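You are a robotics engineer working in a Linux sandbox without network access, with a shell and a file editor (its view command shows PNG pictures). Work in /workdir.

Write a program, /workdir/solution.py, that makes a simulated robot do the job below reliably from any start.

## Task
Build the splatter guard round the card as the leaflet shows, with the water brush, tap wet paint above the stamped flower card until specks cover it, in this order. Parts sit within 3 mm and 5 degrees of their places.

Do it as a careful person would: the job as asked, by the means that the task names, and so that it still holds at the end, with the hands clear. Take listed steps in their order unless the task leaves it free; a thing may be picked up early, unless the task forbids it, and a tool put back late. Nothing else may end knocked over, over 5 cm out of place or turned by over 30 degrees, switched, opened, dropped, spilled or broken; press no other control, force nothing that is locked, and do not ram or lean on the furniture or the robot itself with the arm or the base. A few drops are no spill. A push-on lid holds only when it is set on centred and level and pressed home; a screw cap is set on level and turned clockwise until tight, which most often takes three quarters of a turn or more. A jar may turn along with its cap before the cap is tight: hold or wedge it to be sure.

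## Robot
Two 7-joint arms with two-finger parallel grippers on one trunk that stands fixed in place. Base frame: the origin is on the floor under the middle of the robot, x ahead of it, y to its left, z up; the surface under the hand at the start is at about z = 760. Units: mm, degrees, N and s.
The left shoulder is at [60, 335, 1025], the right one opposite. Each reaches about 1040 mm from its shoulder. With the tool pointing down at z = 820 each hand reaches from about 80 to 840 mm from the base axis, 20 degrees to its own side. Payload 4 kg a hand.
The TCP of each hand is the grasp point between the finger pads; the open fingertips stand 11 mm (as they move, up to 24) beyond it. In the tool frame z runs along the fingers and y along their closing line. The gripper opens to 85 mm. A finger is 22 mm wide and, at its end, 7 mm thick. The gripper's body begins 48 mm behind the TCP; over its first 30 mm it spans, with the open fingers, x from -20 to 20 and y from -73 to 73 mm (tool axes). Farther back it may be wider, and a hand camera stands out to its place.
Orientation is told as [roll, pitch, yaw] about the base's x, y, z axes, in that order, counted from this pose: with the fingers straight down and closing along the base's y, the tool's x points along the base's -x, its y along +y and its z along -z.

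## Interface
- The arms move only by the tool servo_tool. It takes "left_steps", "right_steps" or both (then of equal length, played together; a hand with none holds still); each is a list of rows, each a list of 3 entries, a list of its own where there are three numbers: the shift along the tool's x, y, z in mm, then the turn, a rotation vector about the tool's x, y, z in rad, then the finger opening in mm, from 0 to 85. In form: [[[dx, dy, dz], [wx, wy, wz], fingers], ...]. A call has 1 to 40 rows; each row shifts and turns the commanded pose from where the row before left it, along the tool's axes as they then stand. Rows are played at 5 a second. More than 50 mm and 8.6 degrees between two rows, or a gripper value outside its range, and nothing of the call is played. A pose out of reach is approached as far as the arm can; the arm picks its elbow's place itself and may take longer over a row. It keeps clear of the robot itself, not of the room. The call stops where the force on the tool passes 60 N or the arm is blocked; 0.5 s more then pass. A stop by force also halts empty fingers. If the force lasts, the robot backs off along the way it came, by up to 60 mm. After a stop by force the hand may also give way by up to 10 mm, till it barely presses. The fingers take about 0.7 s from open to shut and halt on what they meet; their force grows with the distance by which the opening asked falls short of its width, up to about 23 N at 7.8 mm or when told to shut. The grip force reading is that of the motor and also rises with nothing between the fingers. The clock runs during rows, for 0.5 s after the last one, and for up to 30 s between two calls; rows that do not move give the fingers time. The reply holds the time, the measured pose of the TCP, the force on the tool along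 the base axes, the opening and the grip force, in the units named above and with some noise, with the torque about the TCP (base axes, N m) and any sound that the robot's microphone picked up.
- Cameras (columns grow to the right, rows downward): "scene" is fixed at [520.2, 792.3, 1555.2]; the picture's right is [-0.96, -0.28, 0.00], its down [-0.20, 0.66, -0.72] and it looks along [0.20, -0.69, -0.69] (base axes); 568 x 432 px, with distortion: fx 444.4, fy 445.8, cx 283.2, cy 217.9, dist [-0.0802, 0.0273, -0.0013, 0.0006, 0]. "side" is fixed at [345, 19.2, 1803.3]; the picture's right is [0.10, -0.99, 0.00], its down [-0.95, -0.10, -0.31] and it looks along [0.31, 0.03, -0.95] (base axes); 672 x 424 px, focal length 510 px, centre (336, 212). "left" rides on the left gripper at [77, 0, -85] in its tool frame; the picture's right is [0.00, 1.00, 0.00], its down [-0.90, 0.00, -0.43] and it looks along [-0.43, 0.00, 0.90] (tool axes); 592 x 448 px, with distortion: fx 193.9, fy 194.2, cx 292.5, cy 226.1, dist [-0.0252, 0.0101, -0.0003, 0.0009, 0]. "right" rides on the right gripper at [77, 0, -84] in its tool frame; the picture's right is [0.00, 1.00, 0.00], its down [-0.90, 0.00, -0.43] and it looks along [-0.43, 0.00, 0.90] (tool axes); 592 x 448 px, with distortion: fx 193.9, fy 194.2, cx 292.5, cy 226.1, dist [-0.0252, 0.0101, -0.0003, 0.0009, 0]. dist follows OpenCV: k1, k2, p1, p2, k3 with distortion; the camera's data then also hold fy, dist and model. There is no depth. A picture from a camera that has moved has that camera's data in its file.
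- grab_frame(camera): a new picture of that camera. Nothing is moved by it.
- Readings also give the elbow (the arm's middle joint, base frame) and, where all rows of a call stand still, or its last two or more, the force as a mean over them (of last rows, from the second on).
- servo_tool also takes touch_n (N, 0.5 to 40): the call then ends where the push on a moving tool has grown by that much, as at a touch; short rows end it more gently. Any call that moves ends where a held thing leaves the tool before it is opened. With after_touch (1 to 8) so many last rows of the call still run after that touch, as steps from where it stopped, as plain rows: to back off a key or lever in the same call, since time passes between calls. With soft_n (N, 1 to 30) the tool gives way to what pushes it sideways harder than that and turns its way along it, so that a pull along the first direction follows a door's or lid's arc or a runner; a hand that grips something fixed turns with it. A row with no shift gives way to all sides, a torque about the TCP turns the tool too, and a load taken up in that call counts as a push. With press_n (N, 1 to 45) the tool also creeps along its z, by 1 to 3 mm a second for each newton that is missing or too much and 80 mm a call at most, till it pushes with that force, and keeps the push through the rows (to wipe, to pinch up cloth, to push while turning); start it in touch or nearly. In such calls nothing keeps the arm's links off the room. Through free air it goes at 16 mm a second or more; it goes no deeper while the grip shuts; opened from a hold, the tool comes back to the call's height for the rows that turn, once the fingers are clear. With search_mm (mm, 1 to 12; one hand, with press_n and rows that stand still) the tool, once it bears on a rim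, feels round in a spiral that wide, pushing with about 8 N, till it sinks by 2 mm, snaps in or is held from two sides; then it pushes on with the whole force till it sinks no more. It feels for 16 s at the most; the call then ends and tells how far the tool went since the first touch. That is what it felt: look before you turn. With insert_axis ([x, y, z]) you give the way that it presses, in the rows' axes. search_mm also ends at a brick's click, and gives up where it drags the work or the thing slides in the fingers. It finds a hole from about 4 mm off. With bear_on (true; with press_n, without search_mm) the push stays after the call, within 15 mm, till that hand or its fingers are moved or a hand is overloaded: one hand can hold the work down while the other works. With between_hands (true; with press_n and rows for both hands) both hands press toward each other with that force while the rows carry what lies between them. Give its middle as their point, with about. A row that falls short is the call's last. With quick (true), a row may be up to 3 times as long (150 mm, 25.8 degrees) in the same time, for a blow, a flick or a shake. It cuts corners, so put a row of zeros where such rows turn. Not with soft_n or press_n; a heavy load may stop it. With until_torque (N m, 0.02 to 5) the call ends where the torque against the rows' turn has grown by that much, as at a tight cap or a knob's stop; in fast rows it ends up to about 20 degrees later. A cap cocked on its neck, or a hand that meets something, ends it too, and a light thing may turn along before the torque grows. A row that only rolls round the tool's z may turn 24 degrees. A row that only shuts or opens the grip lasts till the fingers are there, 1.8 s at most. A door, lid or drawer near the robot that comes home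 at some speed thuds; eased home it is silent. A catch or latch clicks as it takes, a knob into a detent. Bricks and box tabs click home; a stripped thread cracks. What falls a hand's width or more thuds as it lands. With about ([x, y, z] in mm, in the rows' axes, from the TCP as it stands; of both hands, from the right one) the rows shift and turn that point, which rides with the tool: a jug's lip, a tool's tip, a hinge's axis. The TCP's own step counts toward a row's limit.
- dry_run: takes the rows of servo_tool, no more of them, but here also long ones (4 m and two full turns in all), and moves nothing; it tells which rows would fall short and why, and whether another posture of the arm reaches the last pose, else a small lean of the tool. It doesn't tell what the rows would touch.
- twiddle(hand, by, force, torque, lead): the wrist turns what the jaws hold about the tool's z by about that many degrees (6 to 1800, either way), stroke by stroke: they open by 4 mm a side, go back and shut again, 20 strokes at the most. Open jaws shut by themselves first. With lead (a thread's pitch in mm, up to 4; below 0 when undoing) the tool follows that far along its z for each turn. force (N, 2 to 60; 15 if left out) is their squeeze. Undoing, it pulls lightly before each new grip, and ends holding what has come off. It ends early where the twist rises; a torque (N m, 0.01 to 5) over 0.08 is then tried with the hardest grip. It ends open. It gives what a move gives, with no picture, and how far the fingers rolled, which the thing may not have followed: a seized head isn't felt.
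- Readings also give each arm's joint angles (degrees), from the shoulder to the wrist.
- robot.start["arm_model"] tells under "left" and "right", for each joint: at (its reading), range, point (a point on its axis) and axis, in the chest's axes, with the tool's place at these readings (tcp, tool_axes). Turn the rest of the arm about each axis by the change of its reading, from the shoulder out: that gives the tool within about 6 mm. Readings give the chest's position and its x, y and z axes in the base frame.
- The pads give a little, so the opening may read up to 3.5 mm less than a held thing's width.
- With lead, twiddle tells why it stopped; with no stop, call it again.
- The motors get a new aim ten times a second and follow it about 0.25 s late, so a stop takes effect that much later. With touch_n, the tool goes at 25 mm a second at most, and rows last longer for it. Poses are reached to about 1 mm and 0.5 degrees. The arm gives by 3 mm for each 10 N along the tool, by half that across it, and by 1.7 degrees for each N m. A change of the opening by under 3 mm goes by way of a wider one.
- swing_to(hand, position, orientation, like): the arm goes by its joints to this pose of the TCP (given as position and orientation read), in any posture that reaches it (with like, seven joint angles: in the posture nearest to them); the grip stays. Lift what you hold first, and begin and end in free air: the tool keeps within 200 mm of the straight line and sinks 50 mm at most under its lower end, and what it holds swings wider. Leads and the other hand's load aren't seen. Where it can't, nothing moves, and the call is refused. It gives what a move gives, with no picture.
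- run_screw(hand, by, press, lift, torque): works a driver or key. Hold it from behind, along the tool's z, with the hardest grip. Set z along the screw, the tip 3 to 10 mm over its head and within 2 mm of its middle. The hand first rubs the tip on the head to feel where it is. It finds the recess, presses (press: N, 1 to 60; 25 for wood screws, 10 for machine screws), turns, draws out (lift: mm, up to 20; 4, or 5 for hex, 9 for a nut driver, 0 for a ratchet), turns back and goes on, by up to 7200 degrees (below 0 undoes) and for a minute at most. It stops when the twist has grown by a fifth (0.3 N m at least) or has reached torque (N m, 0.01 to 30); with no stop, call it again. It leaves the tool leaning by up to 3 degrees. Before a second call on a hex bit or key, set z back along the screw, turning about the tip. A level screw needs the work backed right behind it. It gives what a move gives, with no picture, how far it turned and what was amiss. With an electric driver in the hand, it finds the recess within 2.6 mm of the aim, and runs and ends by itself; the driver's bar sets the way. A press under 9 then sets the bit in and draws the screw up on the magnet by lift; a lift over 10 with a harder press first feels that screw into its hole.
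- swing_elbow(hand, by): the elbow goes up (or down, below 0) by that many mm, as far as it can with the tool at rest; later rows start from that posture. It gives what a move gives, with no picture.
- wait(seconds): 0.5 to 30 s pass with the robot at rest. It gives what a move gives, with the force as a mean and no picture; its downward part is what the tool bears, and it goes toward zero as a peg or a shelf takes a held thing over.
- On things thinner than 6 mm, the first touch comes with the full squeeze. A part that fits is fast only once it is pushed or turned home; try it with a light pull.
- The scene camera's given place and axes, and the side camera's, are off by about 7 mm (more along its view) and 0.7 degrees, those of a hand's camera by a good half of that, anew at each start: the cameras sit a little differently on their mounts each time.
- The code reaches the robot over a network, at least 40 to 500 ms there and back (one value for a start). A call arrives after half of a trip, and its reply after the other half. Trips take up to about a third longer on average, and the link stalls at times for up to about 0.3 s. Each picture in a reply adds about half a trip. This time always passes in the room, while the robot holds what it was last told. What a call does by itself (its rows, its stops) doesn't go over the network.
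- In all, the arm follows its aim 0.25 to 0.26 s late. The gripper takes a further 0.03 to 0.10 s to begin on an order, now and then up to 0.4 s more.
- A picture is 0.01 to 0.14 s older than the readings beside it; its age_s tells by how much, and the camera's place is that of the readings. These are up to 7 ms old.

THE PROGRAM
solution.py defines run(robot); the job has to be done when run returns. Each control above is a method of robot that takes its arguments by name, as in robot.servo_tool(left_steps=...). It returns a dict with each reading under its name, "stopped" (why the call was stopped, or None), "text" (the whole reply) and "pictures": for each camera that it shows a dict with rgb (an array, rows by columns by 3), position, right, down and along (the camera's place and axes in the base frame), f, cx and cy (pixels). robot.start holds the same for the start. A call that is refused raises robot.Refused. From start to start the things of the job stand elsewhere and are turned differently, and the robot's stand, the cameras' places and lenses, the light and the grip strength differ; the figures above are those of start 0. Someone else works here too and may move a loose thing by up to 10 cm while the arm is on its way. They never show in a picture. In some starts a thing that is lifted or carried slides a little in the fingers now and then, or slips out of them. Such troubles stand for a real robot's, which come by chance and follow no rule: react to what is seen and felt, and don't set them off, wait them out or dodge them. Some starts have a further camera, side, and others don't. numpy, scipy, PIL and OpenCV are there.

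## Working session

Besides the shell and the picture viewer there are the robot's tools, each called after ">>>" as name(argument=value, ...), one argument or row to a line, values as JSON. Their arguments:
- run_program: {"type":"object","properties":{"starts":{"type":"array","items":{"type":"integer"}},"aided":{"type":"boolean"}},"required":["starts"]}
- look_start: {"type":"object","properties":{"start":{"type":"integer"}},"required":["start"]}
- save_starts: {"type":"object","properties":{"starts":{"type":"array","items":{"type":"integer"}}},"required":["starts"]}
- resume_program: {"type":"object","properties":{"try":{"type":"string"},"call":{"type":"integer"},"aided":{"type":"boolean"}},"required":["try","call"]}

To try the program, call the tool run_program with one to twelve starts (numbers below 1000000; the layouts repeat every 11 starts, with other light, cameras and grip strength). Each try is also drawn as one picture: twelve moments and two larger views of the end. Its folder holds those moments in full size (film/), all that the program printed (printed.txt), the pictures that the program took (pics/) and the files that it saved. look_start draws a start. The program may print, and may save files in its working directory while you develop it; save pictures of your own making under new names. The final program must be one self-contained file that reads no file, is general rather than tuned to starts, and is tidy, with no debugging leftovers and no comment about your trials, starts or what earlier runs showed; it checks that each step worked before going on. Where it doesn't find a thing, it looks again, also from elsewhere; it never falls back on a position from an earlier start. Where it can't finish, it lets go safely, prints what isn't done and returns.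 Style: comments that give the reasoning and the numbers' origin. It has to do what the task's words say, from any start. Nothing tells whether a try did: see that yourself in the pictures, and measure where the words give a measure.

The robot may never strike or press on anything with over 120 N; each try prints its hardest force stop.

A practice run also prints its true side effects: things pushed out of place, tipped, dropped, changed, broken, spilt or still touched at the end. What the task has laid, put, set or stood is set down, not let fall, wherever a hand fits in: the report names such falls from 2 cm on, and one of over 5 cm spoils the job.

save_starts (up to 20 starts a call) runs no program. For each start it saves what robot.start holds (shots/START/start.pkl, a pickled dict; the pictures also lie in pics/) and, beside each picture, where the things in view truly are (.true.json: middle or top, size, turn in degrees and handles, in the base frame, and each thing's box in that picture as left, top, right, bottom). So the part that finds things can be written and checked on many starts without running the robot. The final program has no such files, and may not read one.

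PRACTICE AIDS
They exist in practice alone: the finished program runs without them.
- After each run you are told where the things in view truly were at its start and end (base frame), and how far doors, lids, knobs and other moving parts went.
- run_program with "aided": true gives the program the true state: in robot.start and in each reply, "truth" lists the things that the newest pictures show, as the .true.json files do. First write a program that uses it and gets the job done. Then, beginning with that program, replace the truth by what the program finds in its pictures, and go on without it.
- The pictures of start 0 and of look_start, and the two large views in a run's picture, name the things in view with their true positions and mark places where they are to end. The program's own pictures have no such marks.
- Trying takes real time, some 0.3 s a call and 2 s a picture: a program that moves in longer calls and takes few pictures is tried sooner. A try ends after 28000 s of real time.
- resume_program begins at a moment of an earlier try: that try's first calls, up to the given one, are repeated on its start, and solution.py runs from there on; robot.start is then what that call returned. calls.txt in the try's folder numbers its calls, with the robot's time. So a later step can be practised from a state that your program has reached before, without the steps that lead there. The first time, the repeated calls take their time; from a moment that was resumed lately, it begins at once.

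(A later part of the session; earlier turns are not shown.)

```bash
cd /workdir && cat src/30_shape.py src/35_search.py src/40_parts.py src/45_rests.py
```

```text
# ---------------------------------------------------------------- shapes and their fit to pictures

PLAIN, OUTLINE, DARK = range(3)     # an edge shows anyhow; only as an outline; as the lip of a dark gap


class Shape:
    """A thing as solid boxes (for clearance and hiding) and points along its edges (for fitting)."""

    def __init__(self, name, colour, spacing, ends=("any", np.inf), proof=0.62):
        self.name, self.colour, self.spacing = name, colour, spacing
        self.ends = ends                        # another colour, and from how far along x it has that
        self.proof = proof                      # the share of its edges that must be seen to believe in it
        self.boxes = np.zeros((0, 2, 3))
        self.cores = np.zeros((0, 2, 3))        # boxes that lie wholly inside it
        self.edges = np.zeros((0, 13))          # point, direction, normals of the two faces, kind
        self.spots = []                         # (colour, points) that tell it from things of like outline

    def skin(self):
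        return skin(self.boxes)

    def line(self, a, b, face, other, kind=PLAIN):
        """For a DARK edge, `face` is the lit face and `other` looks into the gap."""
        a, b = np.array(a, float), np.array(b, float)
        n = max(2, int(np.linalg.norm(b - a) / self.spacing + 0.43))
        rows = [np.r_[a + f * (b - a), unit(b - a), face, other, kind] for f in (np.arange(n) + 0.7) / (n + 0.4)]
        self.edges = np.vstack([self.edges, rows])
        return self

    def spot(self, colour, *points):
        self.spots.append((colour, np.array(points, float)))
        return self

    def solid(self, low, high, inset=(0.05, 0.05, 0.05)):
        low, high = np.minimum(low, high), np.maximum(low, high)
        self.boxes = np.concatenate([self.boxes, [[low, high]]])
        self.cores = np.concatenate([self.cores, [[low + inset, high - inset]]])
        return self

    def prism(self, corners, z0, z1, axes=np.eye(3), kind=PLAIN):
        """The edges of a counter-clockwise polygon drawn out along the third of `axes`."""
        u, v, w = np.array(axes, float)
        ring = [x * u + y * v for x, y in corners]
        normals = [unit(np.cross(b - a, np.cross(u, v))) for a, b in zip(ring, ring[1:] + ring[:1])]
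        for i, (a, b) in enumerate(zip(ring, ring[1:] + ring[:1])):
            self.line(a + z1 * w, b + z1 * w, w, normals[i], kind)
            self.line(a + z0 * w, b + z0 * w, -w, normals[i], kind)
            if np.cross(normals[i - 1], normals[i]) @ np.cross(u, v) > 0 and z1 - z0 > 2:
                self.line(a + z0 * w, a + z1 * w, normals[i - 1], normals[i], kind)
        return self

    def block(self, low, high):
        (x0, y0, z0), (x1, y1, z1) = low, high
        return self.solid(low, high).prism([(x0, y0), (x1, y0), (x1, y1), (x0, y1)], z0, z1)

    def rim(self, centre, axis, radius, of="end", n=12):
        """The round edge of an end, of a hole, or of a collar where a barrel turns dark."""
        axis = np.array(axis, float)
        u = np.roll(axis, 1)
        for a in np.arange(n) * 2 * np.pi / n:
            out = np.cos(a) * u + np.sin(a) * np.cross(axis, u)
            faces = {"end": (*axis, *out, PLAIN), "hole": (*axis, *-out, DARK), "collar": (*out, *axis, DARK)}[of]
            self.edges = np.vstack([self.edges, np.r_[centre + radius * out, np.cross(axis, out), faces]])
        return self

    def barrel(self, axis, start, end, radius, end_radius=None):
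        """A round part on one of the shape's own axes."""
        end_radius = radius if end_radius is None else end_radius
        u, v = np.roll(axis, 1), np.roll(axis, 2)
        for a in np.arange(16) * np.pi / 8:
            left, out, right = (np.cos(b) * u + np.sin(b) * v for b in (a - np.pi / 16, a, a + np.pi / 16))
            self.line(start * axis + radius * out, end * axis + end_radius * out, left, right, OUTLINE)
        wide = max(radius, end_radius)
        inset = (wide - 0.68 * min(radius, end_radius)) * (u + v) + 0.05
        return self.solid(start * axis - wide * (u + v), end * axis + wide * (u + v), inset)

    def square_hole(self, x, y, z, half):
        for u in (X, Y, -X, -Y):
            middle, along = np.array([x, y, z]) + half * u, half * np.cross(Z, u)
            self.line(middle - along, middle, Z, -u, DARK).line(middle, middle + along, Z, -u, DARK)
        return self


def skin(boxes, spacing=6.0):
    """Points all over the faces of some boxes."""
    points = []
    for low, high in boxes:
        lines = [np.linspace(a, b, int(np.ceil((b - a) / spacing)) + 1) for a, b in zip(low, high)]
        for k in range(3):
            face = [line[[0, -1]] if i == k else line for i, line in enumerate(lines)]
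            points.append(np.stack(np.meshgrid(*face), -1).reshape(-1, 3))
    return np.unique(np.vstack(points).round(1), axis=0)


def inside(T, boxes, points, margin=0.0):
    local = apply(inv(T), points)[:, None]
    return ((local > boxes[:, 0] - margin) & (local < boxes[:, 1] + margin)).all(2).any(1)


def edges_in_view(shape, T, picture, others=()):
    """The rows of shape.edges that the picture can show, and which of them are outline."""
    e = shape.edges
    origin = apply(inv(T), picture.place)
    toward = unit(origin - e[:, :3])
    first, second = (toward * e[:, 6:9]).sum(1), (toward * e[:, 9:12]).sum(1)
    outline = (first > 0) != (second > 0)
    # A crease beside a face seen almost edge-on melts into the outline next to it.
    crease = np.minimum(first, second) > 0.12
    keep = np.choose(e[:, 12].astype(int), [outline | crease, outline, first > 0.25])
    keep[keep] = ~ray_hits(origin, e[keep, :3], shape.cores, 0.3)
    points = apply(T, e[:, :3])
    at = picture.project(points)
    keep &= (at > 3).all(1) & (at < np.array(picture.rgb.shape[1::-1]) - 4).all(1)
    if others:
        keep &= sample(picture.claimed, at, cv2.INTER_NEAREST) == 0
    for U, boxes in [*picture.hands, *others]:
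        back = inv(U)
        keep[keep] = ~ray_hits(apply(back, picture.place), apply(back, points[keep]), boxes, 1.0)
    return e[keep], outline[keep] & (e[keep, 12] != DARK)


def find_edges(shape, T, picture, edges, outline, reach):
    """Search across each edge point, `reach` mm either way.

    Gives the offset found (pixels), its weight, and how the offset changes
    as the point moves (pixels per mm).
    """
    points = apply(T, edges[:, :3])
    at = picture.project(points)
    rates = np.stack([picture.project(points + d) - at for d in (X, Y, Z)], -1)
    dark = edges[:, 12] == DARK
    outward = (edges[:, 9:12] + edges[:, 6:9] * ~dark[:, None]) @ T[:3, :3].T
    along = np.einsum("nij,nj->ni", rates, edges[:, 3:6] @ T[:3, :3].T)
    across = unit(along)[:, ::-1] * [1, -1]
    across *= np.where(np.einsum("ni,nij,nj->n", across, rates, outward) < 0, -1, 1)[:, None]
    rate = np.einsum("ni,nij->nj", across, rates)
    scale = np.linalg.norm(rate, axis=1)
    wide = np.maximum(reach * scale, 1.5)
    limit = np.ceil(min(wide.max(), 25)) + 2
    steps = np.arange(-limit, limit + 0.1, 0.5)
    line = at[:, None] + steps[:, None] * across[:, None]
    profile = sum(sample(picture.map("channels"), line + k * unit(along)[:, None], cv2.INTER_CUBIC) for k in (-1.2, 0, 1.2)) / 3
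    slope = (profile[:, 2:] - profile[:, :-2]) / (profile[..., 0].mean(1)[:, None, None] + 25)
    strength = np.where(dark[:, None], np.maximum(-slope[..., 0], 0), np.linalg.norm(slope, axis=2))
    at_end = np.abs(edges[:, 0]) > shape.ends[1]
    own = sample(picture.map(shape.colour), line)
    own[at_end] = sample(picture.map(shape.ends[0]), line[at_end])
    before, here, after = strength[:, 2:-4], strength[:, 3:-3], strength[:, 4:-2]
    inner, outer, steps = own[:, :-8], own[:, 8:], steps[4:-4]
    # An edge counts by its contrast, up to a point, and only with the thing's colour on its inner side.
    worth = ramp(here, 0.012, 0.05) * (0.6 + 0.4 * ramp(here, 0.05, 0.25)) * (here >= before) * (here > after) * inner
    choice = worth * (1 + outline[:, None] * (inner - outer)) * np.exp(-0.8 * (steps / wide[:, None]) ** 2)
    n, best = np.arange(len(at)), (choice * (np.abs(steps) <= wide[:, None])).argmax(1)
    a, b, c = before[n, best], here[n, best], after[n, best]
    offset = steps[best] + np.clip(0.25 * (c - a) / np.maximum(2 * b - a - c, 1e-9), -0.5, 0.5)
    # Points that crowd in the picture count less; a coloured end, which nothing else resembles, counts double.
    crowding = np.minimum(np.linalg.norm(along, axis=1) * shape.spacing / 2.5, 1) * (1 + at_end)
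    return offset, worth[n, best] * (np.abs(offset) <= wide + 0.5), rate, crowding


def fit(shape, T, pictures, freedom, reaches=(5, 3, 1.5, 1), others=(), axes=None):
    """Move the shape, or a rigid list of (shape, offset), from T onto its edges in the pictures.

    `freedom` holds how far T may be off: along three axes (mm) and about them
    (degrees); the base's axes unless others are given. Returns the pose and the
    share of the edge points in view that lie on an edge.
    """
    parts = shape if isinstance(shape, list) else [(shape, np.eye(4))]
    axes = np.eye(3) if axes is None else axes
    freedom = np.asarray(freedom, float)
    start, v = T, np.zeros(6)
    for reach in reaches:
        found = []
        for picture, (part, place) in itertools.product(pictures, parts):
            rest = [(T @ at, other.cores) for other, at in parts if at is not place]
            edges, outline = edges_in_view(part, T @ place, picture, [*others, *rest])
            if len(edges) > 5:
                offset, worth, rate, crowding = find_edges(part, T @ place, picture, edges, outline, reach)
                lever = np.radians(np.cross(apply(place, edges[:, :3]) @ T[:3, :3].T, rate))
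                found.append(np.column_stack([offset, worth, crowding, rate @ axes, lever @ axes]))
        if not found:
            return start, 0.0
        found = np.vstack(found)
        offset, worth, crowding, J = found[:, 0], found[:, 1], found[:, 2], found[:, 3:] * freedom
        wide = np.maximum(reach * np.linalg.norm(found[:, 3:6], axis=1), 1.5)
        step = np.zeros(6)
        for tight in (1.0, 0.6, 0.4, 0.3, 0.3):
            weight = 2 * worth * crowding / (1 + ((offset - J @ step) / (tight * wide)) ** 2) ** 2
            step = np.linalg.solve(J.T @ (J * weight[:, None]) + np.eye(6), J.T @ (weight * offset) - v)
        v += step
        move = nudge(np.r_[axes @ (v * freedom)[:3], axes @ (v * freedom)[3:]])
        T = pose(start[:3, 3] + move[:3, 3], move[:3, :3] @ start[:3, :3])
    on_edge = ramp(worth, 0.05, 0.4) * ramp(np.abs(offset - J @ step), 1.3, 0.7)
    return T, float(on_edge @ crowding / max(crowding.sum(), 12))



def refit(shape, known, rivals, pictures, freedom, others, axes=None):
    """Fit the shape where it is thought to be, and from rival poses, which count if clearly better."""
    T, score = fit(shape, known, pictures, freedom, (3, 1.5, 1), others, axes)
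    rivals = [fit(shape, U, pictures, 3 * np.array(freedom), (5, 3, 1.5, 1), others, axes) for U in rivals]
    log("  refit", getattr(shape, "name", "frame"), as_nudge(inv(known) @ T), score, "rival", [(as_nudge(inv(known) @ U), round(q, 2)) for U, q in sorted(rivals, key=lambda r: r[1])[-1:] if q > score + 0.04])
    # A freer fit must do better by 0.08 than the tight one, and a distant one by as much again.
    ranked = [(score, T, score)] + [(rival - 0.08 - 0.08 * ramp(max(apart(U, known)), 2, 6), U, rival) for U, rival in rivals]
    return max(ranked, key=first)[1:]

# ---------------------------------------------------------------- searching for things

def layer(points):
    return 3 * np.rint(points[:, 2] / 3)


class Relief:
    """Where several pictures agree on an edge or a colour, in level layers over a part of the table.

    Each picture is laid onto each layer. Only what truly lies at that height
    comes to the same place from all sides, so shadows and print don't count.
    """

    HEADINGS = 8

    def __init__(self, pictures, low, high, step=2.0):
        self.pictures, self.step = pictures, step
        self.xs, self.ys = np.arange(low[0], high[0], step), np.arange(low[1], high[1], step)
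        self.layers = {}

    def coarser(self):
        return Relief(self.pictures, (self.xs[0], self.ys[0]), (self.xs[-1], self.ys[-1]), 1.7 * self.step)

    def agreed(self, z, name, measure):
        if (z, name) not in self.layers:
            self.layers[z, name] = self.mean_view(z, name, measure)
        return self.layers[z, name]

    def mean_view(self, z, name, measure):
        grid = plane_grid(self.xs, self.ys, z)
        total, count = 0, 0
        for picture in self.pictures:
            at = picture.project(grid)
            # A flat line of sight smears the layer and is often blocked.
            steep = (picture.place[2] - z) / np.linalg.norm(grid - picture.place, axis=2)
            weight = (picture.shows(at) * ramp(steep, 0.25, 0.6)).astype(np.float32)
            if name == "log":
                weight *= 1 - sample(picture.claimed, at, cv2.INTER_NEAREST)
            total, count = total + weight * measure(sample(picture.map(name), at)), count + weight
        return total / np.maximum(count, min(len(self.pictures), 3) / 1.5)

    def edges(self, z):
        def by_heading(plan):
            dx, dy = (cv2.Sobel(plan, -1, *order, scale=1 / 8) for order in ((0, 1), (1, 0)))
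            xx, xy, yy = (dx * dx).mean(2), (dx * dy).mean(2), (dy * dy).mean(2)
            across = [np.sqrt(np.abs(s * s * xx - 2 * s * c * xy + c * c * yy))
                      for c, s, _ in np.float32([bearing(180 * k / self.HEADINGS) for k in range(self.HEADINGS)])]
            return np.array([ramp(a - 1.5 * across[k - self.HEADINGS // 2], 0.005, 0.04) for k, a in enumerate(across)])

        return self.agreed(z, "log", by_heading)

    def colour(self, z, name):
        return self.agreed(z, name, lambda plan: plan)

    def mean_at(self, layers, points):
        """For each place on the table, the mean of the layers at the points' offsets from it."""
        total = np.zeros((len(self.xs), len(self.ys)), np.float32)
        for plan, (i, j) in zip(layers, np.rint(points[:, :2] / self.step).astype(int)):
            there = plan[max(i, 0):i if i < 0 else None, max(j, 0):j if j < 0 else None]
            total[max(-i, 0):, max(-j, 0):][:there.shape[0], :there.shape[1]] += there
        return total / len(points)

    def likeness(self, shape, T):
        """How well the shape, at the height and turn of T, fits each place."""
        e = shape.edges
        along, first, second = (e[:, k:k + 3] @ T[:3, :3].T for k in (3, 6, 9))
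        on_top = np.choose(e[:, 12].astype(int), [np.maximum(first[:, 2], second[:, 2]) > 0.6,
                                                  first[:, 2] * second[:, 2] < 0, first[:, 2] > 0.6])
        chosen = np.flatnonzero(on_top & (np.abs(along[:, 2]) < 0.75))
        chosen = chosen[np.linspace(0, len(chosen) - 1, min(len(chosen), 48)).astype(int)]
        points = apply(T, e[chosen, :3])
        ways = np.rint(heading(along[chosen].T) * self.HEADINGS / 180).astype(int) % self.HEADINGS
        score = self.mean_at([self.edges(z)[k] ** 2 for z, k in zip(layer(points), ways)], points)
        for name, spots in shape.spots + [(shape.colour, 0.7 * e[chosen[::3], :3])] * (shape.colour in ("wood", "teal")):
            points = apply(T, spots)
            score *= self.mean_at([self.colour(z, name) for z in layer(points)], points) ** 2
        return score

    def candidates(self, shape, rest, yaws, count):
        """The likeliest (score, pose) of a shape that rests as `rest` does, turned by one of the yaws."""
        best, which = 0, 0
        for yaw in yaws:
            score = self.likeness(shape, turn(Z, yaw) @ rest)
            best, which = np.maximum(best, score), np.where(score > best, yaw, which)
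        peaks = np.argwhere((best == ndimage.maximum_filter(best, round(14 / self.step) | 1)) & (best > 0.02))
        peaks = peaks[np.argsort(-best[tuple(peaks.T)])[:count]]
        return [(float(best[i, j]), level(self.xs[i], self.ys[j], 0, which[i, j]) @ rest) for i, j in peaks]

# ---------------------------------------------------------------- the things, as measured

BOARD_TOP = TABLE + 9
SPAN = 80.0              # from the rail's middle to each post


def tenon_and_pin(s):
    return s.block((-4.9, -4.9, -40), (4.9, 4.9, -30)).barrel(Z, 30, 39, 4).barrel(Z, 39, 43, 4, 3).rim(43 * Z, Z, 3)


def post_shape():
    """28 square and 60 tall, a 3.6 groove down each side, a square tenon below, a pin on top."""
    s, half, lip = Shape("post", "wood", 4), 14, 1.8
    for u, v in ((X, Y), (Y, -X), (-X, -Y), (-Y, X)):
        s.solid(lip * (u + v) - 30 * Z, half * (u + v) + 29.4 * Z)
        s.line(half * (u + v) - 30 * Z, half * (u + v) + 28 * Z, u, v)
        for a, b in ((u, v), (v, u)):
            s.line(half * a + lip * b - 30 * Z, half * a + lip * b + 28 * Z, a, -b, DARK)
            for z, up, out, gap in ((-30, -Z, half, lip), (29.6, Z, 13.7, 2.2)):      # the top edges are chamfered
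                s.line(out * a + gap * b + z * Z, out * (a + b) + z * Z, up, a)
                s.line(6 * a + gap * b + z * Z, half * a + gap * b + z * Z, up, -b, DARK)
    return tenon_and_pin(s.solid((-5, -5, -30), (5, 5, 30)))


def board_shape():
    """The parts board: two post holders, slotted blocks for three panels, two cradles for the rod."""
    s = Shape("board", "wood", 7, proof=0.45).block((-115, -115, -9), (115, 115, 0))
    for side in (1, -1):
        s.block((70 * side - 16, -34, 0), (70 * side + 16, -2, 12)).rim([70 * side, -18, 12], Z, 5.4, "hole")
        s.solid((60 * side - 4, -111, 0), (60 * side + 4, -90, 18), (1, 1, 5))
        for y in (100, 62, 24):
            s.solid((45 * side - 10, y - 9, 0), (45 * side + 10, y + 9, 14))
    return s


def long_panel_shape():
    """208 by 73; at +x a tongue that passes over the rail, near -x the notch for the rod."""
    outline = [(-104, -36.5), (96, -36.5), (96, -21.5), (104, -21.5), (104, 36.5),
               (-64.2, 36.5), (-64.2, 18), (-75.2, 18), (-75.2, 36.5), (-104, 36.5)]
    s = Shape("long panel", "any", 5).prism(outline, -1.5, 1.5, (X, Z, Y))
    return s.solid((-104, -1.5, -36.5), (96, 1.5, 18)).solid((-64, -1.5, -21.5), (104, 1.5, 36.5)).solid((-104, -1.5, 17), (-75, 1.5, 36.5))


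def palette_shape():
    """170 by 80, in four columns of wells. The tops of its walls are brighter than anything beside them."""
    s = Shape("palette", "any", 5).solid((-85, -40, -15), (85, 40, 0))
    for side in (1, -1):
        s.line((-81, 40 * side, 0), (81, 40 * side, 0), Z, side * Y, DARK)
        for x in (85, 43.5, 2, -39.5):
            s.line((x * side, -36, 0), (x * side, 36, 0), Z, side * X, DARK)
    return s.spot("crimson", (-33, 20, -11), (-35, 30, -10), (-10, 28, -10))


# The rail's frame is the guard's: on its top face, x away from the card, y along it.
RAIL = Shape("rail", "teal", 5).block((-14, -97, -14), (14, 97, 0)).square_hole(0, SPAN, 0, 5.1).square_hole(0, -SPAN, 0, 5.1)
POST = post_shape()
POST_ENDS = tenon_and_pin(Shape("post's ends", "wood", 2).solid((-14, -14, -29.9), (14, 14, 29.9)))
SHORT = Shape("short panel", "any", 4).block((-74.5, -1.5, -29.5), (74.5, 1.5, 29.5))
LONG = long_panel_shape()
for panel, half in ((SHORT, 65), (LONG, 90)):
    panel.spot("tinted", *itertools.product(np.linspace(-half, half, 4), [0], (-22, 0, 22)))
BRACE = Shape("brace", "wood", 5).block((-97, -12, -5), (97, 12, 5))
for end, face in itertools.product((SPAN, -SPAN), (Z, -Z)):
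    BRACE.rim(end * X + 5 * face, face, 4.25, "hole")
ROD = Shape("rod", "any", 5, ("greenish", 92.5)).barrel(X, -92, 92, 5).barrel(X, 92, 104, 9).barrel(X, -104, -92, 9)
for end in (X, -X):
    ROD.rim(103.5 * end, end, 8.5).rim(92 * end, -end, 8.5)
ROD.spot("teal", 98 * X, -98 * X)
BRUSH = Shape("brush", "any", 4, ("black", 52.5), proof=0.66)
BRUSH.barrel(X, -51, 62, 6.5).barrel(X, 62, 80, 6.5, 5).barrel(X, 80, 95, 5, 2)
BRUSH.rim(52 * X, X, 6.5, "collar", 32).rim(-51 * X, -X, 6, n=24)
BRUSH.spot("dark", 58 * X, 70 * X, 80 * X, 88 * X).spot("fair", -45 * X, -15 * X, 15 * X, 40 * X)
BOARD = board_shape()
CARD = Shape("card", "paper", 6, proof=0.78).solid((-108, -44.5, -0.4), (108, 44.5, 0))
for side in (1, -1):
    CARD.line((-108, 44.5 * side, 0), (108, 44.5 * side, 0), Z, side * Y, DARK)
    CARD.line((108 * side, -44.5, 0), (108 * side, 44.5, 0), Z, side * X, DARK)
PALETTE = palette_shape()
JAR = Shape("jar", "any", 5).rim([0, 0, 82], Z, 29.6, n=36).solid((-35, -20, 0), (35, 20, 82)).solid((-20, -35, 0), (20, 35, 82)).solid((-29, -29, 0), (29, 29, 82))
# The leaflet stands just behind the rail and leans back by 17 degrees.
LEAFLET = Shape("leaflet", "any", 5).solid((0, -135, 0), (1, 295, 292))
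BEHIND_RAIL = shift(23, 0, -14) @ turn(Y, 17)

# Where the leaflet has the parts, in the rail's frame.
PLACES = {
    "left post": shift(0, SPAN, 30),
    "right post": shift(0, -SPAN, 30),
    "back": level(0, 0, 29.5, 90),
    "left side": shift(-110.3, SPAN, 22.5),
    "right side": shift(-110.3, -SPAN, 22.5),
    "top": level(0, 0, 65, 90),
    "bar": level(-180, 0, 45.5, 90),
}



# How each thing can rest: its pose over the floor, and the yaws to try, close enough
# that its far ends are off by 3 mm at most.
def rest(height, turned, period, step):
    return shift(z=height) @ turned, np.arange(0, period, step)


FLAT = np.eye(4)
RESTS = {
    RAIL: [rest(14, turn(Z, -90), 180, 3)],
    CARD: [rest(0.4, turn(Z, -90), 180, 3)],
    PALETTE: [rest(15, FLAT, 360, 3)],
    BOARD: [rest(9, FLAT, 360, 2)],
    JAR: [rest(0, FLAT, 1, 1)],
    BRUSH: [rest(6.5, FLAT, 360, 4)],
    ROD: [rest(9, FLAT, 180, 3)],
    BRACE: [rest(5, FLAT, 180, 3), rest(12, turn(X, 90), 180, 3)],
    SHORT: [rest(1.5, turn(X, 90), 180, 3)],
    LONG: [rest(1.5, turn(X, side), 360, 3) for side in (90, -90)],
    # A post stands on its tenon, lies on a face, or leans on something with either end up.
    POST: [rest(40, FLAT, 90, 10), rest(14, turn(Y, 90), 360, 10)]
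          + [rest(height, turn(Y, tilt), 360, 10) for height, tilt in ((26, 68), (32, 55), (26, 112), (32, 125))],
}
# The board's slots and cradles, where a part is looked for first.
RACK = {LONG: [shift(4, 100, 36.5), shift(4, 62, 36.5)], SHORT: [shift(0, 24, 29.5)], ROD: [shift(0, -100.5, 17)]}


def tumbles(shape):
    """Further ways in which a fallen thing may lie: level on a block or on panels, or leaning on something."""
    lying = RESTS[shape][shape is POST][0]
    rolls = {LONG: range(-72, 91, 18), SHORT: range(-72, 91, 18), BRACE: (-45, 0, 45, 90), POST: (-30, 0, 30)}.get(shape, [0])
    pitches = {POST: (0, 15, 35), BRUSH: range(-45, 46, 9)}.get(shape, (0, 7, 14, 21, 29, 38))
    turned = [turn(Y, pitch) @ turn(X, roll) @ lying for pitch, roll in itertools.product(pitches, rolls)]
    return [shift(z=up) @ lying for up in (12, 20, 50, 75)] + [shift(z=-lowest(T, shape.boxes)) @ T for T in turned]
```

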